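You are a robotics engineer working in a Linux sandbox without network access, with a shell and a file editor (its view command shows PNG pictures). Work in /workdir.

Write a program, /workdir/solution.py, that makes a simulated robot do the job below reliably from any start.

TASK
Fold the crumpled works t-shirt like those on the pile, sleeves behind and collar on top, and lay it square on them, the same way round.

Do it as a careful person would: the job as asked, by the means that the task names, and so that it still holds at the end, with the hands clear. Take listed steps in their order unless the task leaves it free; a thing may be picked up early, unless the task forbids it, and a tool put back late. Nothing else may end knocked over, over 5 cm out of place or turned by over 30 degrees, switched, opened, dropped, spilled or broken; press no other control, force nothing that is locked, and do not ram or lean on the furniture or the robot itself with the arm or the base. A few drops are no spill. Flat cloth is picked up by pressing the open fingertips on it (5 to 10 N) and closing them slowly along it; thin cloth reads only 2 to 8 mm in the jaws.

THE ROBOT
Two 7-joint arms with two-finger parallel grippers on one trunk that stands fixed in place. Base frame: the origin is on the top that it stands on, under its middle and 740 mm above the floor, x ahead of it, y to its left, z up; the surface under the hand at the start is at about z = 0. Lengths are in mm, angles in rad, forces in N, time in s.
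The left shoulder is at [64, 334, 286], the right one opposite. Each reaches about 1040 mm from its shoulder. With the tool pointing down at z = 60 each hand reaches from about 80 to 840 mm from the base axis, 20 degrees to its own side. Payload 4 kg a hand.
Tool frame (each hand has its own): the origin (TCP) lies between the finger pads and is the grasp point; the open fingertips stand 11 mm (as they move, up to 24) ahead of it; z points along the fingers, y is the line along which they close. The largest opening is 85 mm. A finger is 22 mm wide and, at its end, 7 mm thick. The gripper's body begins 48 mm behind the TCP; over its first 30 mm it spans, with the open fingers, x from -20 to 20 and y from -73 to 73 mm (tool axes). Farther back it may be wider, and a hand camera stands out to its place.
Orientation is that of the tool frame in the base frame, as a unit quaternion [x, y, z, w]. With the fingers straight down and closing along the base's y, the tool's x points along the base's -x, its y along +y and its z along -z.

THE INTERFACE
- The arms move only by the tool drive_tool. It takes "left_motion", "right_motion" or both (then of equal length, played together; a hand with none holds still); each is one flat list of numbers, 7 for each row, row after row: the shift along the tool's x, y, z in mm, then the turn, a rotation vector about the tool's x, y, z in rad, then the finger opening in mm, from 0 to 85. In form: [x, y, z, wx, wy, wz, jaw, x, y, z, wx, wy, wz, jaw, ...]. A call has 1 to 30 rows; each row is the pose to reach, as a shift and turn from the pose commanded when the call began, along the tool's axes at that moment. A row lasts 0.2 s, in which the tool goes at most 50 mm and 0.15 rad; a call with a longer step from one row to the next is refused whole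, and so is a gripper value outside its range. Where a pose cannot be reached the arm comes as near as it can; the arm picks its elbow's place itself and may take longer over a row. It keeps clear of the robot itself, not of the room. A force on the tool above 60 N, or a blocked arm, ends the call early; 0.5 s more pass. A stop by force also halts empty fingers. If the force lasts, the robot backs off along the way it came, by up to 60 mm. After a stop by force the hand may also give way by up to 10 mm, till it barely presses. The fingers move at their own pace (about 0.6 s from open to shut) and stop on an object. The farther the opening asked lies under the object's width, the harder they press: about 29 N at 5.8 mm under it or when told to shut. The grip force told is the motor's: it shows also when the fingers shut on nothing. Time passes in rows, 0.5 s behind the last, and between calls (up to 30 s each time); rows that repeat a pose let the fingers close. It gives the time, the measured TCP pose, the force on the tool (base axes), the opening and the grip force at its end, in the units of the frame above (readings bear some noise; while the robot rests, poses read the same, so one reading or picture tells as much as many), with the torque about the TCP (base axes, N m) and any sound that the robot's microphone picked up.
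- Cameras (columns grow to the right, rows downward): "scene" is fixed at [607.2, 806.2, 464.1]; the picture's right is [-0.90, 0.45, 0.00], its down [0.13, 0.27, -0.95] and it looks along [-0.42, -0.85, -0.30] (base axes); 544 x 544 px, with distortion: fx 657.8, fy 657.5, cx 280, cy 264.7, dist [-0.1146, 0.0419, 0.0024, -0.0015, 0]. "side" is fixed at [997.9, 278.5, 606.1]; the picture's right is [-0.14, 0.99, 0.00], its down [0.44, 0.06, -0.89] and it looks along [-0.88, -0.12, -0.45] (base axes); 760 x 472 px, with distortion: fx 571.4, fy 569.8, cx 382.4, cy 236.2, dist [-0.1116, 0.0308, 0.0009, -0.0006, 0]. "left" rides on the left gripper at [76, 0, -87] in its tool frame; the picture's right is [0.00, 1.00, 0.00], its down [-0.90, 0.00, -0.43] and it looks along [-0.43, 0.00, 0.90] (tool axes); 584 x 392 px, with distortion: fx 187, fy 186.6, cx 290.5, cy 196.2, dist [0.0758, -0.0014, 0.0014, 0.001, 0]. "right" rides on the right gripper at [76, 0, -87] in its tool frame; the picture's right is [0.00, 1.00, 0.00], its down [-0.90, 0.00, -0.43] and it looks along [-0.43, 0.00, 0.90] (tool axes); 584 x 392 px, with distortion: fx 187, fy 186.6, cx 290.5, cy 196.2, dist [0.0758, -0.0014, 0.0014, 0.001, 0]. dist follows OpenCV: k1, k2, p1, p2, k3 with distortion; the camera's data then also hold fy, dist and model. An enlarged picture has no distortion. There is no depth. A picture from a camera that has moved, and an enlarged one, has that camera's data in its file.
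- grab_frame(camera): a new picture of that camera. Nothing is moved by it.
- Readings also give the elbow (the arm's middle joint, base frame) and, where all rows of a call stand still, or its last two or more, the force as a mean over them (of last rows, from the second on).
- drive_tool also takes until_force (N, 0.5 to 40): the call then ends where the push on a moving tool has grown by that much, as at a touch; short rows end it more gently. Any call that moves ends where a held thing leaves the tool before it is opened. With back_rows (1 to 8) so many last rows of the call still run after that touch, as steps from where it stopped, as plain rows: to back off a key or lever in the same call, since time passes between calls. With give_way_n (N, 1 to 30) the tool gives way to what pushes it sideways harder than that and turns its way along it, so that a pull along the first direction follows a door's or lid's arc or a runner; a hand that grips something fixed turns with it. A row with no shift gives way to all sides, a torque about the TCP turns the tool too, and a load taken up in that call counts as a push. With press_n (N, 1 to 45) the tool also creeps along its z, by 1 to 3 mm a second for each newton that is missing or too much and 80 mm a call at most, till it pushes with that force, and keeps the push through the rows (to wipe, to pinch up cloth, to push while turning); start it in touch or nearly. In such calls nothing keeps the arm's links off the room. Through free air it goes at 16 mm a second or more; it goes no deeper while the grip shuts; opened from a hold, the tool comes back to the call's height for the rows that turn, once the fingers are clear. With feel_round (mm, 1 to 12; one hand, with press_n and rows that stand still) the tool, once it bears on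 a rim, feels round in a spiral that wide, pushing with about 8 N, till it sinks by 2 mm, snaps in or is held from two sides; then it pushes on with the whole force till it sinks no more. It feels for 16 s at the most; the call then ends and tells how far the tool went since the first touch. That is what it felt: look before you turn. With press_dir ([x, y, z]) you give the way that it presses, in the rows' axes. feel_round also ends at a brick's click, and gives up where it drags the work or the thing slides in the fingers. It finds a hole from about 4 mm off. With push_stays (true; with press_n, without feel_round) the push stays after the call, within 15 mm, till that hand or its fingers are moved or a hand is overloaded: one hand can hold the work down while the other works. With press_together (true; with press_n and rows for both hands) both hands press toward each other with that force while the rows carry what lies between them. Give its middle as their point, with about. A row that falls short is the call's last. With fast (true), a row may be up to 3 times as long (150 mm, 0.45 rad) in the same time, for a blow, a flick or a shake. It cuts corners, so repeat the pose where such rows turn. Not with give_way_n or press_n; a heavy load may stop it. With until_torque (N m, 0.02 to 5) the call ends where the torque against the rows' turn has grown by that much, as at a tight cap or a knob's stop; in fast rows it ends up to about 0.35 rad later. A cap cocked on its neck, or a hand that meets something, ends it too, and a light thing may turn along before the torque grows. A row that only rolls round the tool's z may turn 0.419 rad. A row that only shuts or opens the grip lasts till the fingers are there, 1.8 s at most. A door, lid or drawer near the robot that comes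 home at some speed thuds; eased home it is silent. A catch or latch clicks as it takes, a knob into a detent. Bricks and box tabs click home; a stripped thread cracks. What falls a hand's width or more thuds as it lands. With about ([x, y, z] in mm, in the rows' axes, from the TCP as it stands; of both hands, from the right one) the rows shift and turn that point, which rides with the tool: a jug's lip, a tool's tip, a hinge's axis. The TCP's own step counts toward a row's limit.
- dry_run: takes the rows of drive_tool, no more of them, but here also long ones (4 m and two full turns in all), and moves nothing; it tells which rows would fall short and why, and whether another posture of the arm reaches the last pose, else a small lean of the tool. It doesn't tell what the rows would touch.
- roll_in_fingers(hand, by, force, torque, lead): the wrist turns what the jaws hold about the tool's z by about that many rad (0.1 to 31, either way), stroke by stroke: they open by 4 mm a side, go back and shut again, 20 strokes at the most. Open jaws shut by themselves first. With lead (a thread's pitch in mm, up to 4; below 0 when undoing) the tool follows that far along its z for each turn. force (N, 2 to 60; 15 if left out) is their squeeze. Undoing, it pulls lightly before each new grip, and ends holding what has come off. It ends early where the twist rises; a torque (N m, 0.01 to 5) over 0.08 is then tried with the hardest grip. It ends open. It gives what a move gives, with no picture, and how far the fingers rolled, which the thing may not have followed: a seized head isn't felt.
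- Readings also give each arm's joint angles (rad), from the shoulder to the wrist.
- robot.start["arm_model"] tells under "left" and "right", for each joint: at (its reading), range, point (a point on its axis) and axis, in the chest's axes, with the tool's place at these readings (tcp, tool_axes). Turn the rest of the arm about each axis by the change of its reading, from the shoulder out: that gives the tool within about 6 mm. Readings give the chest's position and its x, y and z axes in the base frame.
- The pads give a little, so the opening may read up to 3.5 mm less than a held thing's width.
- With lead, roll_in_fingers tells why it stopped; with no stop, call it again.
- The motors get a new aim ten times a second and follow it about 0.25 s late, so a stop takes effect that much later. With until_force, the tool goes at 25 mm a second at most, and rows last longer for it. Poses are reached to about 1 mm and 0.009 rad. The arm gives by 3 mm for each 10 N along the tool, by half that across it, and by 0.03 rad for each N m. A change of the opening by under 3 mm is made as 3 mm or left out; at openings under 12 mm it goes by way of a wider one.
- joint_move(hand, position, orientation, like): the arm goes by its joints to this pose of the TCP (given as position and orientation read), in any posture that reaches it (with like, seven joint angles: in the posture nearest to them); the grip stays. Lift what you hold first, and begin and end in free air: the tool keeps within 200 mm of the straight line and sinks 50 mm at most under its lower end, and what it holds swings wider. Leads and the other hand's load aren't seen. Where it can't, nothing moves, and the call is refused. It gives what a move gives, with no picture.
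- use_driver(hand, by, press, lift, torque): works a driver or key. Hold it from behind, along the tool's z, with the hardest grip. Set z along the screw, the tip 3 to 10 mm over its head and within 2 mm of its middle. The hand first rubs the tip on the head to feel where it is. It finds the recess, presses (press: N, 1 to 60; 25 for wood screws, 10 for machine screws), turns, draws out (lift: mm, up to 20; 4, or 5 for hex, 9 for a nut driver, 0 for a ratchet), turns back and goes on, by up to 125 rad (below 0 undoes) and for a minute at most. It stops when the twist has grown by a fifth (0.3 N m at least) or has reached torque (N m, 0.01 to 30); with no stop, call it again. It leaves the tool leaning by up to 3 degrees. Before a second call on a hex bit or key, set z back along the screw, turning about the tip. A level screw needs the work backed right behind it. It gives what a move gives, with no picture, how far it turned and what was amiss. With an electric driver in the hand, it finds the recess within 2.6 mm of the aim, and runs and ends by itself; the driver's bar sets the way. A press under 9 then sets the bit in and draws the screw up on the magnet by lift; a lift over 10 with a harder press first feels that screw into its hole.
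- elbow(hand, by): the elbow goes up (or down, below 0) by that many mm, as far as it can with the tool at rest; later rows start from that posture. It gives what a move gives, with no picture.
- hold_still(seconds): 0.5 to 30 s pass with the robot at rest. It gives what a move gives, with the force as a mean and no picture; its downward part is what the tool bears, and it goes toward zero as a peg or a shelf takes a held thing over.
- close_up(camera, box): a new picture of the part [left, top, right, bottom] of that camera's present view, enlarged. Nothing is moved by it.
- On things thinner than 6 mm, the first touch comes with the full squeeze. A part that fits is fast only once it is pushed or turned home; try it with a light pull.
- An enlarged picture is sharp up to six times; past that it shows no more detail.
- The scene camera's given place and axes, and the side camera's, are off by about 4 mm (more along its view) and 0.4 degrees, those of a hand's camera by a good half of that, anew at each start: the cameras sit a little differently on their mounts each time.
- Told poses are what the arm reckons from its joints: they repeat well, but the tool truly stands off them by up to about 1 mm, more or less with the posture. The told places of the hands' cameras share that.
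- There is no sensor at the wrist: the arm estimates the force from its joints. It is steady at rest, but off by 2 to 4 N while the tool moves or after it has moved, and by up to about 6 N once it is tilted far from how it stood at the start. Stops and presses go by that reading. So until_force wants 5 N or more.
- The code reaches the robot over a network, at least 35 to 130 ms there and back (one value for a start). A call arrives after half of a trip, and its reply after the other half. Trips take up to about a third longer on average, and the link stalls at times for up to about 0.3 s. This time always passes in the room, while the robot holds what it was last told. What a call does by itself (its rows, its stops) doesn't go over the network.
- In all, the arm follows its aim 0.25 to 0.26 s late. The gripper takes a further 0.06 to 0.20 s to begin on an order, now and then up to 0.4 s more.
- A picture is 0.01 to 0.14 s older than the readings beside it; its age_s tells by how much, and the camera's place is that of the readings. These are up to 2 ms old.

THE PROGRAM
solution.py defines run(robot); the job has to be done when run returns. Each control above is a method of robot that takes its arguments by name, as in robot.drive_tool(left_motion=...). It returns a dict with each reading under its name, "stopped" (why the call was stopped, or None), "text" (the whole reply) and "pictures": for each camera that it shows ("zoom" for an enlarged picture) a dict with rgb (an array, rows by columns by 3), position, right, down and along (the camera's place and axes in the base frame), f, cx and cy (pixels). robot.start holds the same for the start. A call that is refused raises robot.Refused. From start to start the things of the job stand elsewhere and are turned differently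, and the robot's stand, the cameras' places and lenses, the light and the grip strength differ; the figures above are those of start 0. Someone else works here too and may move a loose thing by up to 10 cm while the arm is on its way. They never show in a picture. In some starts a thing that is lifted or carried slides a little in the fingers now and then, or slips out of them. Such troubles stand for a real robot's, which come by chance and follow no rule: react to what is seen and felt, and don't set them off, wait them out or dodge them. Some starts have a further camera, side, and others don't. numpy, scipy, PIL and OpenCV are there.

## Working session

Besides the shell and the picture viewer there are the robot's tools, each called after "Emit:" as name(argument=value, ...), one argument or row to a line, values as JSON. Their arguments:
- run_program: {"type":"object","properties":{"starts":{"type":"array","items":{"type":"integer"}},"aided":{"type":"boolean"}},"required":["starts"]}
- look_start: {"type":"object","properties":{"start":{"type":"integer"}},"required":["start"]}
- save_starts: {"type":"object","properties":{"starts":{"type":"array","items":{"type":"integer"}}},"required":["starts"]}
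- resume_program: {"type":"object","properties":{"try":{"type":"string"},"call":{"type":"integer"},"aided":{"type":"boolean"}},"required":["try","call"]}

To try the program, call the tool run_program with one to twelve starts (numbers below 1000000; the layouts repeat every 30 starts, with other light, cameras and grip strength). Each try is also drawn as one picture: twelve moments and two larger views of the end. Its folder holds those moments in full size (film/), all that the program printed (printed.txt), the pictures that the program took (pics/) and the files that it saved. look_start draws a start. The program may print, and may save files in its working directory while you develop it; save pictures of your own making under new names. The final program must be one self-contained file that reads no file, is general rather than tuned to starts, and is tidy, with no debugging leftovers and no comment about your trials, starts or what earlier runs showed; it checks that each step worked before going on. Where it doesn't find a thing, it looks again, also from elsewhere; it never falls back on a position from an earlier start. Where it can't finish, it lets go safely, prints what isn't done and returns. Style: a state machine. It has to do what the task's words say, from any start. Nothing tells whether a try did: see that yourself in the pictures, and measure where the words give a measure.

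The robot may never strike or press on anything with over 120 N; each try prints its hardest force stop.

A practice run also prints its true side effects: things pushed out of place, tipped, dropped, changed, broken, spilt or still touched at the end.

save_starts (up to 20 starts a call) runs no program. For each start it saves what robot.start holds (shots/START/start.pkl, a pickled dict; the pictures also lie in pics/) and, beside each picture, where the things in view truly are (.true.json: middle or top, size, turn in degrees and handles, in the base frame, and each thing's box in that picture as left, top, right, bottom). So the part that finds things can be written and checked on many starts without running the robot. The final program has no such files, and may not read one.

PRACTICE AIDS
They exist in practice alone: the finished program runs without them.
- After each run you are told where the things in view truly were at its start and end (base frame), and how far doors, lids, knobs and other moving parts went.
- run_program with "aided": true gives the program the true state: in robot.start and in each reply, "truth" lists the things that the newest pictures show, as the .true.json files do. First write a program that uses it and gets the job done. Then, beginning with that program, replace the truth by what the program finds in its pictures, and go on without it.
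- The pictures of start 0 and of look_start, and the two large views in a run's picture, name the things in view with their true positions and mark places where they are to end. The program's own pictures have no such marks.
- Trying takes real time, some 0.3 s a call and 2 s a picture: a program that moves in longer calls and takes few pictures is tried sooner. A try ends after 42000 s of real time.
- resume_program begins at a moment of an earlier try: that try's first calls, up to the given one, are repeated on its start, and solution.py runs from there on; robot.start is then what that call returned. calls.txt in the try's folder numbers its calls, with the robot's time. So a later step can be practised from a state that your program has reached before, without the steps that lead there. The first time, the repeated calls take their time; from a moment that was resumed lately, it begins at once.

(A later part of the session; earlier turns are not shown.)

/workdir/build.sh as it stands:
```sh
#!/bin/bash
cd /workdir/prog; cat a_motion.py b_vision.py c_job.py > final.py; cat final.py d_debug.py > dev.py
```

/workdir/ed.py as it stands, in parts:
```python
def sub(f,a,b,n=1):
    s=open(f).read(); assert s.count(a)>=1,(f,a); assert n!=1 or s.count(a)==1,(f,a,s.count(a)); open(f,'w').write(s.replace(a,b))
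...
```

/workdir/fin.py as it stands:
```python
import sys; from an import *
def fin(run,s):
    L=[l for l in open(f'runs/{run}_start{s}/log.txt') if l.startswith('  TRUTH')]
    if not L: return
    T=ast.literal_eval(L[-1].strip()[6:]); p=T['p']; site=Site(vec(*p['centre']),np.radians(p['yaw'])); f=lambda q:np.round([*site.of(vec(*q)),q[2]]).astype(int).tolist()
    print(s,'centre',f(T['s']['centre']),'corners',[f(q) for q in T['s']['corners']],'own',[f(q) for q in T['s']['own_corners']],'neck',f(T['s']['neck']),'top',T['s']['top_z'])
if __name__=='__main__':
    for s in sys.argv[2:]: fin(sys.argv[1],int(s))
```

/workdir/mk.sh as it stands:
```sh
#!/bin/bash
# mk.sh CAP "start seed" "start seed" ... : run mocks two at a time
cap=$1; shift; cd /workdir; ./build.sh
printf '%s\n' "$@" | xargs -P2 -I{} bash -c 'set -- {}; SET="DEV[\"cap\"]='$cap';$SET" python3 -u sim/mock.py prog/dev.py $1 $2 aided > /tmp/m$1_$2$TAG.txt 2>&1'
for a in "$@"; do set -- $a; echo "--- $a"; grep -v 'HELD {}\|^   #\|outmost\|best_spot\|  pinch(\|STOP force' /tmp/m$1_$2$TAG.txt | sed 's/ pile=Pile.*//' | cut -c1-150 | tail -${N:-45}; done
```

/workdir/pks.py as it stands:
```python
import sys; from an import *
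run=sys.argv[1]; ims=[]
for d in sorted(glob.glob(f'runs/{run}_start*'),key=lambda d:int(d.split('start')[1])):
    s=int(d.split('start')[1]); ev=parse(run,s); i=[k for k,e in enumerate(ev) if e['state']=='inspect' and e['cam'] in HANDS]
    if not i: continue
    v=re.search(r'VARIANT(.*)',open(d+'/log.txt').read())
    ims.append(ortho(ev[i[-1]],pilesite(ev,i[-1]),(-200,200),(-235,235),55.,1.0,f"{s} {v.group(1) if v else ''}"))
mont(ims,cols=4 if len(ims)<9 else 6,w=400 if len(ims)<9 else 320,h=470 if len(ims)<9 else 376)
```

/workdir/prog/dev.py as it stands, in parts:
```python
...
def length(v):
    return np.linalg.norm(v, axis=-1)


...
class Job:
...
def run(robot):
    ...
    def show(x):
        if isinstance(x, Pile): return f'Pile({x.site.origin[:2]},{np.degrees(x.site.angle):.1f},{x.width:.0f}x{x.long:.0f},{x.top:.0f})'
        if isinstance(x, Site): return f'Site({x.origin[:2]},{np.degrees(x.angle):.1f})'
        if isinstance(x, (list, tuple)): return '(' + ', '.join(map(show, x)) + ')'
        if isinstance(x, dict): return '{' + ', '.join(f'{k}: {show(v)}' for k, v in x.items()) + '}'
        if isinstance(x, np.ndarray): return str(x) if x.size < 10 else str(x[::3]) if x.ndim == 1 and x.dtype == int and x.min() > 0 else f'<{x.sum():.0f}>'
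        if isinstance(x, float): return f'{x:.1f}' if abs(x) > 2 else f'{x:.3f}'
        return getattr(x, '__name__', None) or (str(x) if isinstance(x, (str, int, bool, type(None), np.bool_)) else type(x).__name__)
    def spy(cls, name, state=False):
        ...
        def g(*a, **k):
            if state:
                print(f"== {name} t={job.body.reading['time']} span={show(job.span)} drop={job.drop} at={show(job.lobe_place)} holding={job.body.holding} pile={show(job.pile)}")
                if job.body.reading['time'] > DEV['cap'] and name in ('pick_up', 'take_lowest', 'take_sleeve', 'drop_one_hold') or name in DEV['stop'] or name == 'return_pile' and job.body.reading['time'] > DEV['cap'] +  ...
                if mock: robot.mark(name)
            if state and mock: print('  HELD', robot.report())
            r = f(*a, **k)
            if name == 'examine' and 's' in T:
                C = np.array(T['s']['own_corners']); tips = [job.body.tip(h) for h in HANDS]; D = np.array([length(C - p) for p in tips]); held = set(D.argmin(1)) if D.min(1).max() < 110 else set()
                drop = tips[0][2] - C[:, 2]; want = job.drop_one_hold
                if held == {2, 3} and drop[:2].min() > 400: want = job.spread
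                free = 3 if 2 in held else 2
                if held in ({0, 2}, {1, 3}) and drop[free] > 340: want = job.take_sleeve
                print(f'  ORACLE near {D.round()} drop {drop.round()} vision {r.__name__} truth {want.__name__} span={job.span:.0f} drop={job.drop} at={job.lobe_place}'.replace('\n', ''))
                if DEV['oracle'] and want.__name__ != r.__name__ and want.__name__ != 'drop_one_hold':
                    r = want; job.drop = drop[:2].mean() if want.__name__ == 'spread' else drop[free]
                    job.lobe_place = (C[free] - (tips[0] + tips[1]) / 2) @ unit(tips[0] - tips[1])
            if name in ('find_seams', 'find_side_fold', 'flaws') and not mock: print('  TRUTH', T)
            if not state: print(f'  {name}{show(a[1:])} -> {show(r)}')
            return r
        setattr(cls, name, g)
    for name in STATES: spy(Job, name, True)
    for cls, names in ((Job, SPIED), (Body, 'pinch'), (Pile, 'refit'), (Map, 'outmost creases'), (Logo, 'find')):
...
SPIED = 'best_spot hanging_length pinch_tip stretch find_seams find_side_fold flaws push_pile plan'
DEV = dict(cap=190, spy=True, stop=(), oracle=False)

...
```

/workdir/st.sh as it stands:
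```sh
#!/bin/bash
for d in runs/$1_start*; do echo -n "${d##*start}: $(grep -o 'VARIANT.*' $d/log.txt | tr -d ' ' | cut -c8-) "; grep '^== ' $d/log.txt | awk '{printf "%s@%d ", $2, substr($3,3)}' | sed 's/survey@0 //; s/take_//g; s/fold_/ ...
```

```bash
cd /workdir && sed -n 330,650p prog/c_job.py
```

```text
        body = self.body
        body.move({hand: [body.offset(hand, (500 - body.tip(hand)[2]) * UP)] for hand in HANDS})
        views = self.fixed_views()
        for angles in ((-0.3, 0.5), (1.3,), (2.1,)):
            for hand in HANDS:
                for angle in SIDE[hand] * vec(*angles):
                    body.swing(hand, pose(at_height(self.arms[hand].shoulder + 370 * heading(angle), 540), angle, 0.3 * heading(angle)))
                    views.append(body.view(hand))
            self.pile = Pile.search(views)
            if self.pile:
                break
        else:
            self.undone.append("no pile was found")
            return self.finish
        self.look_at_pile(either_way=True)
        site = self.pile.site
        hand = self.nearest_hand(site.origin)
        wish = self.upright(hand, site.at(0, 0, 100), site.u)
        body.move({hand: [wish + pose(200 * UP, 0), wish]}, jaw=0)
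        if body.feel({hand: [wish - pose(90 * UP, 0)]}, 6):
            self.pile.top = body.tip(hand)[2]
        body.move({hand: [wish + pose(200 * UP, 0)]}, jaw=85)
        view = self.look_at_pile()
        self.bench, self.logo, self.home = Bench(view, self.pile), Logo(view, self.pile), self.pile.shifted(0, 0)
        if not self.plan():
            self.undone.append("there is no place for the pile at which both hands reach it")
            return self.finish
        self.first_hand = self.hands_along(self.pile.site.u)[0]
        for hand in HANDS:
            body.swing(hand, self.waiting(hand) + pose(190 * UP, 0))
        return self.pick_up

    def pick_up(self):
        """Pinches the lying shirt at a tip of its rim."""
        body, hand, site = self.body, self.first_hand, self.pile.site
        spot, _ = self.best_spot(lambda points, _: [self.room(points), 360 - points @ AHEAD, *(self.reach(h, points) for h in HANDS)])
        body.move({hand: [self.overhead(hand, spot, site.u)], other(hand): [self.waiting(other(hand))]}, jaw=85)
        chart = Map([body.view(hand), body.view(other(hand)), *self.fixed_views()], Site(LEVEL, 0.0), (-100, 800), (-700, 700), 4.0, 15.0)
        mask = self.loose_cloth(chart)
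        ways = map(heading, site.angle + self.first_way + vec(0, 0.5, -0.5, 1.0, -1.0, 1.7, -1.7, 2.5, -2.5))
        tips = [(tip, way) for way in ways for tip, inward in [chart.outmost(mask, way)]
                if self.room(tip + 20 * inward) > 35 and self.reach(hand, tip) > -20]
        if not tips:
            self.first_hand = other(hand)
            raise Mishap("the shirt lies out of reach")
        self.missed_tips += 1
        self.pinch_tip(hand, *tips[(self.missed_tips - 1) % len(tips)])
        self.missed_tips = 0
        return self.take_lowest if self.pile_placed else self.place_pile

    def place_pile(self):
        """With the shirt hung up, checks that the pile is still at home and slides it to where it is worked on."""
        self.hang_up(*self.body.holding)
        self.look_at_pile()
        if not self.pile_pushed and length(self.pile.site.origin - self.home.site.origin) > 25:
            self.home = self.pile.shifted(0, 0)
            self.plan()
        self.pile_pushed = True
        if not self.push_pile(self.station.site, 24):
            raise Mishap("the pile does not come to its working place")
        self.pile_placed = True
        return self.take_lowest

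    def hanging_length(self, holder):
        """Measures with the other hand's camera, held low and level, how far the shirt hangs from this one."""
        body, hand = self.body, other(holder)
        top, arm = body.tip(holder), self.arms[hand]
        ways = map(heading, bearing(top - arm.shoulder - 300 * AHEAD) + vec(0, -0.3, 0.3, -0.6, 0.6, -0.9, 0.9))
        poses = [self.upright(hand, at_height(top - 380 * way, 130), way, 0.9 * way) for way in ways]
        body.move({hand: [self.easiest(hand, [p for p in poses if arm.stance(p)[0][:, 2] @ unit(p[4:]) > 0.6] or poses, 40)]})
        view = body.view(hand)
        _, edge = self.lower_edge(view, Site(top, bearing(top - view.place)), 150)
        return top[2] - edge.min()

    def take_lowest(self):
        """Hangs the shirt from one hand, trails its lowest tip on the bench and pinches that with the other."""
        body = self.body
        holder, = body.holding
        taker = other(holder)
        self.hang_up(holder)
        hung = min(self.hanging_length(holder), Shirt.DIAGONAL + 50)
        spot, way = self.best_spot(lambda points, way: [
            self.room(points), self.room(points + 130 * way), self.reach(taker, points) + 70,
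            self.headroom(holder, points + 390 * way + 500 * UP) + 60, self.headroom(holder, points - 160 * way + self.HANG_HEIGHT * UP) + 60,
            length(points - 160 * way - at_height(self.arms[taker].shoulder, 0)) - 140],
            SIDE[holder] * np.arange(0.9, 2.0, 0.1))
        body.move({taker: [self.waiting(taker)]})
        body.move({holder: [self.facing(holder, spot - 160 * way + (hung + 85) * UP, AHEAD)]}, step=30, rest=2)
        body.raise_elbows([holder], slack=True)
        body.move({holder: [self.facing(holder, spot + 390 * way + (hung - 270) * UP, way)]})
        body.raise_elbows()
        self.pinch_tip(taker, spot, -way)
        return self.drop_one_hold if self.rough_hold else self.examine

    def examine(self):
        """Draws the shirt taut before the scene camera; its lower edge tells what the hands hold."""
        body, scene = self.body, self.body.view("scene")

        def margins(points, way):
            across = np.cross(UP, way)
            marks = [points + v * across + z * UP for v, z in ((-230, 70), (230, 70), (0, 300))]
            sights = [gap(at_height(scene.place, 0), mark * (1, 1, 0), foot, foot + UP) for mark in marks for foot, _ in self.fixtures]
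            return [*(self.headroom(hand, points + SIDE[hand] * 370 * across + self.SHOW_HEIGHT * UP) + 50 for hand in HANDS),
                    *map(scene.inside, marks), *(self.pile.off_sight(scene.place, mark) for mark in marks),
                    300 * (np.abs(unit((points - scene.place) * (1, 1, 0)) @ way) - 0.5), 50 + self.room(points) / 5,
                    75 - np.abs(points @ ACROSS) / 8 - 50 * abs(way @ ACROSS), *(sight / 2 for sight in sights)]

        spot, way = self.best_spot(margins, np.arange(-0.8, 0.9, 0.1))
        site, width = Site(spot, bearing(way)), self.between_hands()
        tops = self.holds(site, 0, self.SHOW_HEIGHT, {hand: SIDE[hand] * width / 2 for hand in HANDS})
        body.move({hand: [self.raised(hand, 250), top] for hand, top in tops.items()})
        body.raise_elbows(slack=True)
        self.span = self.stretch(Shirt.DIAGONAL + 70) - 15
        v, edge = self.lower_edge(body.view("scene"), site, 380)
        drops = self.SHOW_HEIGHT - edge
        low = drops > drops.max() - 45
        ends = dict(zip(HANDS, v[low][[-1, 0]]))
        rises = {hand: drops.max() - np.interp(end + 50 * SIDE[hand], v, drops) for hand, end in ends.items()}
        gentle, steep = sorted(HANDS, key=rises.get)
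        if self.span > Shirt.SPAN - 90 and rises[gentle] > 250 and np.ptp(v[low]) > 370:
            self.drop = np.median(drops[low])
            return self.spread
        if self.span > Shirt.SPAN - 50 and rises[gentle] < 120 and rises[steep] > 145:
            self.drop, self.lobe_place, self.hem_hand = drops.max(), ends[steep] - 35 * SIDE[steep], steep
            return self.take_sleeve
        return self.drop_one_hold

    def drop_one_hold(self):
        """Lets the shirt swing down from one hand, to start over from the other."""
        body = self.body
        self.poor_holds += 1
        hand = body.holding[0 if self.rough_hold or self.span < Shirt.SPAN - 50 else self.poor_holds % 2]
        self.rough_hold = False
        spot, _ = self.best_spot(lambda points, _: [self.room(points) - 40, *(self.headroom(h, points + self.SHOW_HEIGHT * UP) for h in HANDS)])
        body.move(self.ways_of([self.holds(Site(spot, 0.0), 0, self.SHOW_HEIGHT, {hand: SIDE[hand] * 240, other(hand): -SIDE[hand] * 30})]))
        body.let_go([hand])
        return self.take_lowest

    def take_sleeve(self):
        """With the diagonal held, trails the free sleeve on the bench; the hand that has the hem changes to it."""
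        body, hem_hand, sleeve_hand = self.body, self.hem_hand, other(self.hem_hand)
        places = {hand: SIDE[hand] * self.span / 2 - self.lobe_place for hand in HANDS}
        stops = [(55, self.drop + 30), (-90, self.drop - 55), (-160, self.drop - 130)]
        spot, way = self.best_spot(lambda points, way: [
            self.room(points + 30 * way), self.room(points - 120 * way), self.reach(hem_hand, points) + 40,
            self.bench.inside(points - 160 * way + places[sleeve_hand] * np.cross(UP, way)) + 230,
            *(self.headroom(hand, points + u * way + v * np.cross(UP, way) + z * UP) + 100 for hand, v in places.items() for u, z in stops)],
            np.arange(-0.2, 0.21, 0.1))
        site = Site(spot, bearing(way))
        ways = self.ways_of([self.holds(site, u, z, places) for u, z in stops])
        body.move({hand: way[:1] for hand, way in ways.items()}, step=32)
        ways[hem_hand] += self.holds(site, -175, 70, {hem_hand: places[hem_hand] - 50 * SIDE[hem_hand]}).values()
        ways[sleeve_hand] += self.holds(site, -160, self.drop - 150, {sleeve_hand: places[sleeve_hand] - 100 * SIDE[sleeve_hand]}).values()
        body.move({hand: way[1:] for hand, way in ways.items()}, step=32)
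        body.let_go([hem_hand])
        body.move({hem_hand: [body.offset(hem_hand, 120 * UP)]})
        self.pinch_tip(hem_hand, spot + 25 * way, unit(way + 0.45 * SIDE[hem_hand] * site.v))
        return self.examine

    def spread(self):
        """Lays the shirt over the pile by its sleeves."""
        body, ways = self.body, self.spread_ways(self.pile.site.shifted(*self.hem_at), self.span, self.drop)
        body.move({hand: way[:1] for hand, way in ways.items()}, rest=2)
        body.raise_elbows()
        body.move({hand: way[1:] for hand, way in ways.items()}, step=40)
        body.let_go(HANDS)
        return self.fold_across

    def find_seams(self, views, site):
        """The places on the side seams, under the armpits, where the cross fold ends."""
        chart = Map(views, site, (-380, 380), (0, 560))
        shirt, v, seams = chart.largest(chart.cloth, 100000), chart.v[:, 0], []
        if shirt is None:
            raise Mishap("the shirt does not lie open")
        for side in (-1, 1):
            outward = side * chart.u
            edge = np.where(~shirt & (outward > 100), outward, 380).min(1)
            waist = np.median(edge[np.abs(v - 260) < 30])
            by_top = np.median(np.where(shirt, chart.v, 0).max(0)[np.abs(outward[0] - 170) < 40]) - Shirt.TOP_TO_FOLD
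            by_pit = min(v[(v > 270) & (edge > waist + 45)], default=0) - Shirt.PIT_TO_FOLD
            fold = by_pit if abs(by_pit - by_top) < 55 else by_top
            if fold < 150 or not self.pile.width / 2 + 22 < waist < 310:
                raise Mishap("the shirt does not lie open")
            seams.append(site.at(side * (np.median(edge[np.abs(v - fold) < 20]) - 14), fold))
        return seams

    def fold_across(self):
        """Lifts the shirt by its side seams and lays it down with its lower part underneath."""
        body, site, fold = self.body, self.pile.site.shifted(*self.hem_at), self.pile.site.shifted(*self.fold_at)
        hands = self.hands_along(site.u)
        for _ in range(3):
            body.move({hand: [body.offset(hand, 70 * UP - 110 * site.v), self.upright(hand, site.at(u, 200, 290), site.v)]
                       for hand, u in zip(hands, (-230, 150))}, jaw=85)
            body.raise_elbows()
            seams = self.find_seams([body.view(hand) for hand in hands], site)
            if body.pinch({hand: self.upright(hand, seam, site.v) for hand, seam in zip(hands, seams)}, 50):
                break
        else:
            raise Mishap("the fingers got no hold of the side seams")
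        ways = self.half_fold_ways(fold, min(length(seams[0] - seams[1]), 400))
        body.move({hand: [body.offset(hand, 280 * UP), way[0]] for hand, way in ways.items()})
        ways = self.half_fold_ways(fold, self.stretch(2 * Shirt.HALF_BODY + 5))
        body.move({hand: way[1:] for hand, way in ways.items()})
        body.let_go(HANDS, 40)
        return self.fold_sides

    def find_side_fold(self, view, site):
        """Checks the halved shirt; gives the place where its side fold meets the cross fold."""
        hands = self.hands_along(site.u)
        middle = self.logo.find(view, site.shifted(0, self.pile.long / 2 - 20), self.pile.surface)
        if middle is None:
            self.first_hand, self.first_way = hands[1], PI
            raise Mishap("the shirt does not lie front up")
        u, v = site.of(middle.origin)
        u -= self.pile.width / 2
        chart = Map([view], site, (u - 12, u + 12), (-90, 200), height=self.pile.surface)
        fold = chart.v[chart.largest(chart.cloth)].min() if chart.cloth.any() else v
        if abs(v - fold + 10 - self.pile.long / 2) > 26 and self.body.reading["time"] < self.REFOLD_UNTIL:
            self.first_hand, self.first_way = hands[0], PI
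            raise Mishap("the cross fold lies at the wrong place")
        return u, fold

    def fold_sides(self):
        """Lifts the halved shirt by a side fold and lays it on the pile with both sides and sleeves behind."""
        body, site, hands = self.body, self.pile.site.shifted(*self.fold_at), self.side_hands
        for _ in range(3):
            u, fold = self.find_side_fold(self.look_down(hands[1], site.at(-50, 150), site.u), site)
            spots = {hand: self.side_hold(site, u, fold + along) for hand, along in zip(hands, Shirt.SIDE_HOLDS)}
            body.move({hand: [spot + pose(250 * UP, 0)] for hand, spot in spots.items()})
            if body.pinch(spots, 50):
                break
        else:
            raise Mishap("the fingers got no hold of the side fold")
        ways = self.side_fold_ways(self.pile, hands)
        body.move({hand: [body.offset(hand, 300 * UP), way[0]] for hand, way in ways.items()}, rest=3)
        body.move({hand: way[1:] for hand, way in ways.items()}, step=30)
        body.let_go(HANDS, 28)
        body.move({hand: [body.offset(hand, -50 * body.tool(hand)[1][:, 2])] for hand in HANDS}, step=25)
        return self.inspect

    def flaws(self, view):
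        """What a view from above shows to be wrong with the folded shirt."""
        site, height = self.pile.site, self.pile.top + 28
        middle = self.logo.find(view, site, height)
        if middle is None:
            return ["the shirt's front does not show on the pile"]
        chart = Map([view], site, (-240, 240), (-280, 280), height=height)
        u, v = middle.of(chart.points)
        plain = (np.abs(u) < 108) & (v > -150) & (v < 128) & ~((v > -85) & (v < 55))
        cloth = chart.largest(ndimage.binary_opening(chart.cloth, iterations=2))
        checks = {"the shirt lies askew on the pile": np.abs(site.of(middle.origin)).max() > 28 or abs(middle.angle - site.angle) > 0.16,
                  "the shirt sticks out over the pile": cloth is not None and self.pile.outside(chart.points[cloth]).max() > 28,
                  "the folded shirt is creased": chart.creases(plain) > 0.12}
        return [flaw for flaw, found in checks.items() if found]

    def inspect(self):
        """Compares the folded shirt with the pile under it."""
        site = self.pile.site
        flaws = self.flaws(self.look_down(self.side_hands[1], site.origin, site.v))
        if flaws and self.body.reading["time"] < self.REFOLD_UNTIL:
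            print("To be folded again:", "; ".join(flaws))
            return self.lift_off
        self.undone = flaws
        return self.return_pile

    def lift_off(self):
        """Takes a badly folded shirt off the pile by a shoulder."""
        site = self.pile.site
        hand, idle = self.hands_along(site.u)
        self.body.move({idle: [self.waiting(idle)]})
        for v in (100, 60, 20):
            spot = self.facing(hand, site.at(25 - self.pile.width / 2, v, self.pile.top + 10), -site.u)
            self.body.move({hand: [spot + pose(200 * UP, 0)]})
            if self.body.pinch({hand: spot}, 55):
                self.rough_hold = True
                return self.take_lowest
        self.undone = ["the shirt lies on the pile, but is not folded neatly"]
        return self.return_pile

    def recover(self):
        """Goes on from one hand that still has the shirt, or else from the shirt as it lies."""
        body = self.body
        if self.home is None:
            return self.survey
        body.holding = [hand for hand in body.holding if body.has_cloth(hand)][-1:]
        free = [hand for hand in HANDS if hand not in body.holding]
        body.let_go(free)
        body.move({hand: [self.raised(hand, 250)] for hand in free})
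        body.raise_elbows(free)
        if not body.holding:
            return self.pick_up
        return self.take_lowest if self.pile_placed else self.place_pile

    def give_up(self):
        """Puts the shirt down on the bench."""
        body = self.body
        if body.holding:
            spot, _ = self.best_spot(lambda points, _: [self.room(points)])
            body.let_go(body.holding[1:] or [other(body.holding[0])])
            hand, = body.holding
            body.move({other(hand): [self.waiting(other(hand))], hand: [self.facing(hand, spot + 600 * UP, AHEAD)]})
            body.move({hand: [self.facing(hand, spot + 110 * UP, AHEAD)]})
            body.let_go([hand])
        return self.return_pile if self.home else self.finish

    def return_pile(self):
        """Slides the pile back to where it stood."""
        if not self.push_pile(self.home.site, 30):
            self.undone.append("the pile is not back in its place")
        return self.finish

    def finish(self):
        """Opens the hands and lifts them clear."""
        body = self.body
        body.holding = []
        body.move({hand: [self.raised(hand, 330)] for hand in HANDS}, jaw=85)
        return None


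def run(robot):
    Job(robot).run()
```

```bash
cd /workdir && cat ed.py && python3 - <<'E'
from ed import *
sub(D,"""                if job.body.reading['time'] > DEV['cap'] and name in ('pick_up', 'take_lowest', 'take_sleeve', 'drop_one_hold') or name in DEV['stop'] or name == 'return_pile' and job.body.reading['time'] > DEV['cap'] + 70: raise KeyboardInterrupt
""","""                early = name in ('pick_up', 'take_lowest', 'take_sleeve', 'drop_one_hold')
                if name in DEV['stop'] or (early and job.body.reading['time'] > DEV['cap'] if mock else (early or name == 'spread') and time.time() - t0 > DEV['real']): raise KeyboardInterrupt
""")
sub(D,"""            if not state: print(f'  {name}{show(a[1:])} -> {show(r)}')
""","""            if not state: print(f'  {name}{show(a[1:])} -> {show(r)}')
            if name == 'flaws' and not mock and DEV['force'] and not r and not T.get('forced') and variant % 2 == 0 and time.time() - t0 < 9000 and length(job.station.site.origin - job.home.site.origin) < 1:
                T['forced'] = True; r = ['forced']
""")
sub(D,"DEV = dict(cap=190, spy=True, stop=(), oracle=False)","DEV = dict(cap=190, real=11500, spy=True, stop=(), oracle=False, force=True)")
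E
./build.sh; cp prog/dev.py solution.py; python3 -m py_compile solution.py && SET="Job.REFOLD_UNTIL=0" N=50 timeout 120 ./mk.sh 40 "7 0"; tail -5 /tmp/m7_0.txt | cut -c1-200
```

```text
def sub(f,a,b,n=1):
    s=open(f).read(); assert s.count(a)>=1,(f,a); assert n!=1 or s.count(a)==1,(f,a,s.count(a)); open(f,'w').write(s.replace(a,b))
def block(f,start,end,new):
    s=open(f).read(); i=s.index(start); j=s.index(end,i+1); open(f,'w').write(s[:i]+new+s[j:])
A,B,C,D='prog/a_motion.py','prog/b_vision.py','prog/c_job.py','prog/d_debug.py'
--- 7 0
== survey t=0.0 span=None drop=None at=None holding=[] pile=None
  refit(View, True) -> Pile([529.86 355.73],46.0,290x370,38)
  refit(View, False) -> Pile([530.43 355.6 ],46.0,289x369,39)
  plan() -> True
== pick_up t=30.8 span=None drop=None at=None holding=[]
  pinch_tip(right, [410.86  22.86   0.  ], [0.95 0.3  0.  ]) -> None
== place_pile t=45.3 span=None drop=None at=None holding=['right']
  HELD {'right': [[-333, -163]]}
  refit(View, False) -> Pile([529.58 355.44],46.0,290x368,39)
  push_pile(Site([530.43 355.6 ],46.0), 24) -> True
== take_lowest t=51.7 span=None drop=None at=None holding=['right']
CAPPED
bench -223.0 521.0 home Pile([530.43 355.6 ],46.0,289x369,39) station Pile([530.43 355.6 ],46.0,289x369,39) (0, -171) (-140, -190) ('right', 'left')
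end t=53 real=38
  push_pile(Site([530.43 355.6 ],46.0), 24) -> True
== take_lowest t=51.7 span=None drop=None at=None holding=['right'] pile=Pile([529.58 355.44],46.0,290x368,39)
CAPPED
bench -223.0 521.0 home Pile([530.43 355.6 ],46.0,289x369,39) station Pile([530.43 355.6 ],46.0,289x369,39) (0, -171) (-140, -190) ('right', 'left')
end t=53 real=38
```

```bash
cd /workdir && cmp prog/dev.py solution.py && echo same && ls runs | tail -3 && grep -n "DEV = " solution.py && cp -r prog prog_014
```

```text
same
013_start42
013_start53
013_start56
1251:DEV = dict(cap=190, real=11500, spy=True, stop=(), oracle=False, force=True)
```

Emit:
run_program(
  starts=[67,68,71,72,69,60,61,62,83,40,44,46],
  aided=true,
)

```text
start 67: the program ran to its end; ended at 213 s after 106 calls; force stops 0; side effects: none; picture: runs/014_start67/film.png
truly, at the start (base frame, mm): works t-shirt middle [191.0, 38.0, 45.0], its own corners (two of the hem, then the upper outer ends) [[180.0, 42.0, 55.0], [185.0, -48.0, 1.0], [172.0, 19.0, 1.0], [315.0, 14.0, 1.0]], the middle of its top edge [228.0, 26.0, 4.0], 13% lying open; folded works t-shirt middle [530.0, 356.0, 29.0], turned 46.0 degrees; folded works t-shirt middle [522.0, 373.0, 9.0], turned 44.0 degrees
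truly, at the end (base frame, mm): works t-shirt middle [545.0, 338.0, 53.0], its own corners (two of the hem, then the upper outer ends) [[394.0, 395.0, 41.0], [454.0, 421.0, 41.0], [496.0, 352.0, 41.0], [537.0, 401.0, 53.0]], the middle of its top edge [414.0, 464.0, 41.0], 28% lying open; folded works t-shirt middle [530.0, 356.0, 29.0], turned 46.0 degrees

start 68: the program ran to its end; ended at 225 s after 109 calls; force stops 0; side effects: none; picture: runs/014_start68/film.png
truly, at the start (base frame, mm): works t-shirt middle [197.0, 36.0, 45.0], its own corners (two of the hem, then the upper outer ends) [[187.0, 43.0, 55.0], [170.0, -46.0, 2.0], [174.0, 22.0, 1.0], [311.0, -17.0, 1.0]], the middle of its top edge [230.0, 16.0, 4.0], 13% lying open; folded works t-shirt middle [530.0, 356.0, 29.0], turned 46.0 degrees; folded works t-shirt middle [522.0, 373.0, 9.0], turned 44.0 degrees
truly, at the end (base frame, mm): works t-shirt middle [544.0, 337.0, 51.0], its own corners (two of the hem, then the upper outer ends) [[385.0, 405.0, 41.0], [452.0, 454.0, 41.0], [480.0, 332.0, 40.0], [549.0, 401.0, 48.0]], the middle of its top edge [410.0, 454.0, 42.0], 28% lying open; folded works t-shirt middle [530.0, 356.0, 29.0], turned 46.0 degrees

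start 71: the program ran to its end; ended at 320 s after 156 calls; force stops 0; side effects: wear tee is still touched; picture: runs/014_start71/film.png
truly, at the start (base frame, mm): works t-shirt middle [194.0, 76.0, 45.0], its own corners (two of the hem, then the upper outer ends) [[183.0, 80.0, 55.0], [184.0, -10.0, 1.0], [174.0, 58.0, 1.0], [317.0, 46.0, 1.0]], the middle of its top edge [230.0, 62.0, 4.0], 13% lying open; folded works t-shirt middle [530.0, 356.0, 29.0], turned 46.0 degrees; folded works t-shirt middle [522.0, 373.0, 9.0], turned 44.0 degrees
truly, at the end (base frame, mm): works t-shirt middle [383.0, -24.0, 425.0], its own corners (two of the hem, then the upper outer ends) [[382.0, 419.0, 558.0], [355.0, 63.0, 305.0], [401.0, -390.0, 571.0], [393.0, 99.0, 116.0]], the middle of its top edge [365.0, -242.0, 266.0], 13% lying open

start 72: the program ran to its end; ended at 228 s after 108 calls; force stops 0; side effects: none; picture: runs/014_start72/film.png
truly, at the start (base frame, mm): works t-shirt middle [180.0, 16.0, 45.0], its own corners (two of the hem, then the upper outer ends) [[168.0, 17.0, 55.0], [198.0, -69.0, 1.0], [167.0, -8.0, 1.0], [306.0, 27.0, 1.0]], the middle of its top edge [219.0, 14.0, 4.0], 13% lying open; folded works t-shirt middle [530.0, 356.0, 29.0], turned 46.0 degrees; folded works t-shirt middle [522.0, 373.0, 9.0], turned 44.0 degrees
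truly, at the end (base frame, mm): works t-shirt middle [548.0, 341.0, 51.0], its own corners (two of the hem, then the upper outer ends) [[388.0, 381.0, 42.0], [470.0, 432.0, 41.0], [480.0, 338.0, 40.0], [537.0, 411.0, 49.0]], the middle of its top edge [411.0, 463.0, 41.0], 29% lying open; folded works t-shirt middle [530.0, 356.0, 29.0], turned 46.0 degrees

start 69: the program ran to its end; ended at 299 s after 165 calls; force stops 0; side effects: none; picture: runs/014_start69/film.png
truly, at the start (base frame, mm): works t-shirt middle [193.0, -37.0, 45.0], its own corners (two of the hem, then the upper outer ends) [[183.0, -31.0, 55.0], [164.0, -119.0, 1.0], [170.0, -51.0, 1.0], [306.0, -94.0, 1.0]], the middle of its top edge [225.0, -59.0, 4.0], 13% lying open; folded works t-shirt middle [565.0, 320.0, 29.0], turned 46.0 degrees
truly, at the end (base frame, mm): works t-shirt middle [284.0, 44.0, 48.0], its own corners (two of the hem, then the upper outer ends) [[319.0, 61.0, 76.0], [309.0, 117.0, 1.0], [334.0, 55.0, 1.0], [316.0, 114.0, 14.0]], the middle of its top edge [348.0, 28.0, 70.0], 11% lying open; folded works t-shirt middle [565.0, 320.0, 29.0], turned 46.0 degrees; folded works t-shirt middle [557.0, 337.0, 9.0], turned 44.0 degrees

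start 60: the program ran to its end; ended at 226 s after 117 calls; force stops 0; side effects: none; picture: runs/014_start60/film.png
truly, at the start (base frame, mm): works t-shirt middle [305.0, 158.0, 45.0], its own corners (two of the hem, then the upper outer ends) [[293.0, 157.0, 55.0], [337.0, 78.0, 2.0], [296.0, 133.0, 1.0], [427.0, 190.0, 1.0]], the middle of its top edge [343.0, 163.0, 4.0], 13% lying open; folded works t-shirt middle [600.0, 426.0, 29.0], turned 46.0 degrees; folded works t-shirt middle [592.0, 444.0, 9.0], turned 44.0 degrees
truly, at the end (base frame, mm): works t-shirt middle [627.0, 418.0, 53.0], its own corners (two of the hem, then the upper outer ends) [[454.0, 461.0, 41.0], [542.0, 479.0, 41.0], [577.0, 434.0, 40.0], [605.0, 491.0, 52.0]], the middle of its top edge [501.0, 550.0, 41.0], 28% lying open; folded works t-shirt middle [610.0, 432.0, 29.0], turned 46.0 degrees; folded works t-shirt middle [593.0, 438.0, 9.0], turned 45.0 degrees

start 61: the program ran to its end; ended at 254 s after 123 calls; force stops 0; side effects: none; picture: runs/014_start61/film.png
truly, at the start (base frame, mm): works t-shirt middle [355.0, 189.0, 45.0], its own corners (two of the hem, then the upper outer ends) [[344.0, 194.0, 55.0], [337.0, 104.0, 2.0], [334.0, 172.0, 1.0], [474.0, 147.0, 1.0]], the middle of its top edge [390.0, 171.0, 4.0], 13% lying open; folded works t-shirt middle [671.0, 497.0, 29.0], turned 46.0 degrees; folded works t-shirt middle [663.0, 514.0, 9.0], turned 44.0 degrees
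truly, at the end (base frame, mm): works t-shirt middle [696.0, 474.0, 52.0], its own corners (two of the hem, then the upper outer ends) [[554.0, 469.0, 47.0], [610.0, 549.0, 41.0], [659.0, 507.0, 40.0], [666.0, 530.0, 55.0]], the middle of its top edge [563.0, 605.0, 41.0], 29% lying open; folded works t-shirt middle [672.0, 494.0, 29.0], turned 46.0 degrees; folded works t-shirt middle [651.0, 491.0, 9.0], turned 47.0 degrees

start 62: the program ran to its end; ended at 249 s after 121 calls; force stops 0; side effects: none; picture: runs/014_start62/film.png
truly, at the start (base frame, mm): works t-shirt middle [253.0, 107.0, 45.0], its own corners (two of the hem, then the upper outer ends) [[241.0, 108.0, 55.0], [271.0, 22.0, 2.0], [240.0, 84.0, 1.0], [379.0, 118.0, 1.0]], the middle of its top edge [292.0, 105.0, 4.0], 13% lying open; folded works t-shirt middle [565.0, 391.0, 29.0], turned 46.0 degrees; folded works t-shirt middle [557.0, 408.0, 9.0], turned 44.0 degrees
truly, at the end (base frame, mm): works t-shirt middle [587.0, 381.0, 51.0], its own corners (two of the hem, then the upper outer ends) [[453.0, 434.0, 49.0], [508.0, 481.0, 41.0], [508.0, 372.0, 40.0], [586.0, 447.0, 48.0]], the middle of its top edge [455.0, 507.0, 41.0], 29% lying open; folded works t-shirt middle [570.0, 391.0, 29.0], turned 46.0 degrees

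start 83: the program ran to its end; ended at 205 s after 103 calls; force stops 0; side effects: none; picture: runs/014_start83/film.png
truly, at the start (base frame, mm): works t-shirt middle [207.0, -58.0, 45.0], its own corners (two of the hem, then the upper outer ends) [[196.0, -55.0, 55.0], [209.0, -144.0, 2.0], [190.0, -78.0, 1.0], [333.0, -70.0, 1.0]], the middle of its top edge [245.0, -66.0, 4.0], 13% lying open
truly, at the end (base frame, mm): works t-shirt middle [474.0, 268.0, 52.0], its own corners (two of the hem, then the upper outer ends) [[348.0, 321.0, 47.0], [397.0, 365.0, 50.0], [419.0, 260.0, 40.0], [447.0, 359.0, 49.0]], the middle of its top edge [346.0, 399.0, 41.0], 28% lying open; folded works t-shirt middle [459.0, 285.0, 29.0], turned 46.0 degrees

start 40: the program ran to its end; ended at 297 s after 159 calls; force stops 0; side effects: wear pile was pushed out of place; wear pile was pushed out of place; wear tee is still touched; picture: runs/014_start40/film.png
truly, at the start (base frame, mm): works t-shirt middle [153.0, -135.0, 45.0], its own corners (two of the hem, then the upper outer ends) [[160.0, -125.0, 55.0], [71.0, -110.0, 1.0], [139.0, -113.0, 1.0], [102.0, -251.0, 1.0]], the middle of its top edge [133.0, -169.0, 4.0], 13% lying open; folded works t-shirt middle [127.0, -576.0, 29.0], turned -89.0 degrees; folded works t-shirt middle [145.0, -583.0, 9.0], turned -91.0 degrees
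truly, at the end (base frame, mm): works t-shirt middle [439.0, -81.0, 398.0], its own corners (two of the hem, then the upper outer ends) [[451.0, -317.0, 62.0], [378.0, 116.0, 61.0], [364.0, 254.0, 544.0], [520.0, -435.0, 571.0]], the middle of its top edge [466.0, -66.0, 478.0], 12% lying open

start 44: the program ran to its end; ended at 397 s after 200 calls; force stops 1, the hardest at 60 N; side effects: wear pile was pushed out of place; wear pile was pushed out of place; picture: runs/014_start44/film.png
truly, at the start (base frame, mm): works t-shirt middle [194.0, -187.0, 45.0], its own corners (two of the hem, then the upper outer ends) [[201.0, -177.0, 55.0], [113.0, -159.0, 2.0], [181.0, -164.0, 1.0], [139.0, -300.0, 1.0]], the middle of its top edge [173.0, -219.0, 4.0], 13% lying open; folded works t-shirt middle [177.0, -626.0, 29.0], turned -89.0 degrees; folded works t-shirt middle [195.0, -633.0, 9.0], turned -91.0 degrees
truly, at the end (base frame, mm): works t-shirt middle [370.0, -632.0, 49.0], its own corners (two of the hem, then the upper outer ends) [[522.0, -584.0, 41.0], [516.0, -647.0, 41.0], [427.0, -606.0, 48.0], [407.0, -678.0, 47.0]], the middle of its top edge [548.0, -629.0, 41.0], 28% lying open; folded works t-shirt middle [416.0, -618.0, 29.0], turned -89.0 degrees; folded works t-shirt middle [384.0, -686.0, 9.0], turned -89.0 degrees

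start 46: the program ran to its end; ended at 301 s after 167 calls; force stops 2, the hardest at 64 N; side effects: wear pile was pushed out of place; wear tee is still touched; picture: runs/014_start46/film.png
truly, at the start (base frame, mm): works t-shirt middle [171.0, -153.0, 45.0], its own corners (two of the hem, then the upper outer ends) [[172.0, -141.0, 55.0], [86.0, -169.0, 1.0], [147.0, -140.0, 1.0], [180.0, -278.0, 1.0]], the middle of its top edge [169.0, -191.0, 4.0], 13% lying open; folded works t-shirt middle [426.0, -459.0, 29.0], turned -44.0 degrees; folded works t-shirt middle [443.0, -451.0, 9.0], turned -46.0 degrees
truly, at the end (base frame, mm): works t-shirt middle [318.0, -223.0, 444.0], its own corners (two of the hem, then the upper outer ends) [[337.0, 209.0, 578.0], [319.0, -148.0, 282.0], [333.0, -634.0, 576.0], [326.0, -48.0, 179.0]], the middle of its top edge [327.0, -406.0, 276.0], 14% lying open
```

```bash
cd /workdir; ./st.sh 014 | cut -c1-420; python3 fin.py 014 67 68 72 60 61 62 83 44
```

```text
40:  pick_up@50 place_pile@68 lowest@111 examine@142 drop_one_hold@150 lowest@154 examine@181 sleeve@193 examine@211 drop_one_hold@221 lowest@226 examine@254 sleeve@266 examine@286 drop_one_hold@296 real=11569
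     REFUSED joint_move it found no way there; nothing moved
     REFUSED joint_move it found no way there; nothing moved
     CAPPED
44:  pick_up@47 place_pile@61 lowest@114 examine@144 drop_one_hold@153 lowest@156 examine@185 drop_one_hold@199 lowest@204 examine@236 sleeve@247 examine@264 spread@276 across@292 sides@331 inspect@366 return_pile@372 finish@390 real=14787
     REFUSED joint_move it found no way there; nothing moved
     REFUSED joint_move it found no way there; nothing moved
     Set back: the hands did not get there (stopped in row 2 (left hand): the arm was blocked (hand on the other arm); the commanded pose is now the measur
     REFUSED joint_move it found no way there; nothing moved
     REFUSED joint_move it found no way there; nothing moved
     Set back: the hands did not get there (stopped in row 4 (left hand): the arm was blocked (hand on the other arm); the commanded pose is now the measur
46:  pick_up@44 place_pile@57 lowest@86 examine@111 sleeve@123 recover@132 lowest@134 examine@168 drop_one_hold@179 lowest@185 examine@217 sleeve@227 examine@247 recover@258 lowest@260 examine@290 sleeve@301 real=11832
     Set back: the hands did not get there (None)
     REFUSED joint_move it found no way there; nothing moved
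     REFUSED joint_move it found no way there; nothing moved
     Set back: the cloth slipped out of the fingers
     REFUSED joint_move it found no way there; nothing moved
     CAPPED
60:  pick_up@46 place_pile@62 lowest@79 examine@104 sleeve@113 examine@130 spread@139 across@153 sides@178 inspect@210 return_pile@215 finish@225 real=8357
     REFUSED joint_move it found no way there; nothing moved
61:  pick_up@47 place_pile@66 lowest@83 examine@107 sleeve@123 examine@143 spread@153 across@166 sides@191 inspect@230 return_pile@238 finish@252 real=9836
     REFUSED joint_move it found no way there; nothing moved
     REFUSED joint_move it found no way there; nothing moved
62:  pick_up@48 place_pile@63 lowest@79 examine@113 sleeve@122 examine@144 spread@155 across@165 sides@194 inspect@234 return_pile@239 finish@247 real=10317
     REFUSED joint_move it found no way there; nothing moved
     REFUSED joint_move it found no way there; nothing moved
     REFUSED joint_move it found no way there; nothing moved
67:  pick_up@45 place_pile@60 lowest@67 examine@93 sleeve@103 examine@124 spread@134 across@147 sides@175 inspect@206 return_pile@211 finish@211 real=8942
     REFUSED joint_move it found no way there; nothing moved
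68:  pick_up@45 place_pile@62 lowest@68 examine@91 sleeve@106 examine@127 spread@139 across@155 sides@182 inspect@219 return_pile@224 finish@224 real=9601
     REFUSED joint_move it found no way there; nothing moved
69:  pick_up@45 place_pile@59 lowest@66 examine@95 sleeve@107 examine@126 spread@136 across@146 sides@168 inspect@200 lift_off@206 lowest@224 recover@235 lowest@238 recover@243 lowest@245 recover@249 lowest@252 recover@256 lowest@258 recover@262 lowest@265 recover@269 lowest@272 recover@276 lowest@278 recover@282 lowest@285 give_up@289 return_pile@296 finish@296 real=11407
     REFUSED joint_move it found no way there; nothing moved
     REFUSED joint_move it found no way there; nothing moved
     REFUSED joint_move it found no way there; nothing moved
     Set back: no shirt hangs from the hands
     Set back: no shirt hangs from the hands
     Set back: no shirt hangs from the hands
     Set back: no shirt hangs from the hands
     Set back: no shirt hangs from the hands
     Set back: no shirt hangs from the hands
     Set back: no shirt hangs from the hands
     Set back: no shirt hangs from the hands
     Set back: no shirt hangs from the hands
     Not done: the shirt is not folded and on the pile
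71:  pick_up@46 place_pile@61 lowest@67 examine@102 sleeve@110 examine@128 spread@138 across@148 sides@185 inspect@214 lift_off@220 lowest@238 drop_one_hold@274 lowest@279 examine@306 sleeve@319 real=11658
     REFUSED joint_move it found no way there; nothing moved
     REFUSED joint_move it found no way there; nothing moved
     REFUSED joint_move it found no way there; nothing moved
     CAPPED
72:  pick_up@46 place_pile@61 lowest@67 examine@95 sleeve@109 examine@129 spread@141 across@155 sides@182 inspect@219 return_pile@226 finish@226 real=9522
     REFUSED joint_move it found no way there; nothing moved
83:  pick_up@45 place_pile@60 lowest@68 examine@92 sleeve@100 examine@118 spread@127 across@138 sides@163 inspect@199 return_pile@203 finish@203 real=8231
     REFUSED joint_move it found no way there; nothing moved
67 centre [-3, -23, 53] corners [[-144, 135, 55], [-134, -175, 61], [115, -178, 69], [126, 143, 56]] own [[-66, 125, 41], [-6, 100, 41], [-26, 22, 41], [37, 26, 53]] neck [-3, 158, 41] top 91.0
68 centre [-4, -23, 51] corners [[-146, 137, 40], [-142, -176, 61], [131, -177, 79], [131, 139, 59]] own [[-65, 138, 41], [16, 124, 41], [-52, 19, 40], [46, 18, 48]] neck [-13, 154, 42] top 83.0
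72 centre [2, -23, 51] corners [[-147, 133, 47], [-135, -174, 64], [125, -185, 62], [140, 143, 51]] own [[-81, 120, 42], [13, 96, 41], [-48, 23, 40], [44, 33, 49]] neck [-6, 160, 41] top 88.0
60 centre [2, -23, 53] corners [[-146, 130, 51], [-118, -183, 50], [123, -178, 69], [129, 147, 47]] own [[-90, 130, 41], [-15, 80, 41], [-22, 24, 40], [38, 44, 52]] neck [6, 158, 41] top 92.0
61 centre [0, -31, 52] corners [[-150, 126, 49], [-137, -185, 65], [130, -175, 78], [140, 142, 49]] own [[-101, 67, 46], [-3, 83, 40], [-1, 18, 40], [21, 29, 55]] neck [4, 156, 41] top 96.0
62 centre [5, -19, 51] corners [[-139, 144, 54], [-132, -177, 66], [134, -184, 78], [138, 151, 54]] own [[-49, 114, 48], [23, 107, 41], [-56, 32, 40], [52, 28, 48]] neck [6, 163, 41] top 83.0
83 centre [-2, -23, 52] corners [[-154, 132, 37], [-135, -184, 64], [112, -189, 80], [134, 138, 53]] own [[-51, 105, 47], [14, 100, 50], [-46, 11, 40], [45, 60, 49]] neck [4, 160, 41] top 84.0
44 centre [26, -41, 49] corners [[-117, 107, 52], [-105, -207, 58], [146, -203, 65], [168, 120, 39]] own [[-30, 109, 41], [50, 102, 41], [-8, 14, 45], [70, -5, 48]] neck [27, 133, 41] top 70.0
```

```bash
cd /workdir && for s in 67 68 71 72 69 60 61 62 83 40 44 46; do echo "--- $s: $(grep -E 'Set back|To be folded|Not done|lies folded|CAPPED|Traceback' runs/014_start$s/log.txt | tr '\n' '|' | cut -c1-500) real=$(grep -o 'real=[0-9]*' runs/014_start$s/log.txt | tail -1)"; done; python3 pks.py 014
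```

```text
--- 67: The shirt lies folded on the pile.| real=real=8942
--- 68: The shirt lies folded on the pile.| real=real=9601
--- 71: To be folded again: forced|CAPPED| real=real=11658
--- 72: The shirt lies folded on the pile.| real=real=9522
--- 69: To be folded again: forced|Set back: no shirt hangs from the hands|Set back: no shirt hangs from the hands|Set back: no shirt hangs from the hands|Set back: no shirt hangs from the hands|Set back: no shirt hangs from the hands|Set back: no shirt hangs from the hands|Set back: no shirt hangs from the hands|Set back: no shirt hangs from the hands|Set back: no shirt hangs from the hands|Not done: the shirt is not folded and on the pile| real=real=11407
--- 60: The shirt lies folded on the pile.| real=real=8357
--- 61: The shirt lies folded on the pile.| real=real=9836
--- 62: The shirt lies folded on the pile.| real=real=10317
--- 83: The shirt lies folded on the pile.| real=real=8231
--- 40: CAPPED| real=real=11569
--- 44: Set back: the hands did not get there (stopped in row 2 (left hand): the arm was blocked (hand on the other arm); the commanded pose is now the measured one)|Set back: the hands did not get there (stopped in row 4 (left hand): the arm was blocked (hand on the other arm); the commanded pose is now the measured one)|The shirt lies folded on the pile.| real=real=14787
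--- 46: Set back: the hands did not get there (None)|Set back: the cloth slipped out of the fingers|CAPPED| real=real=11832
```

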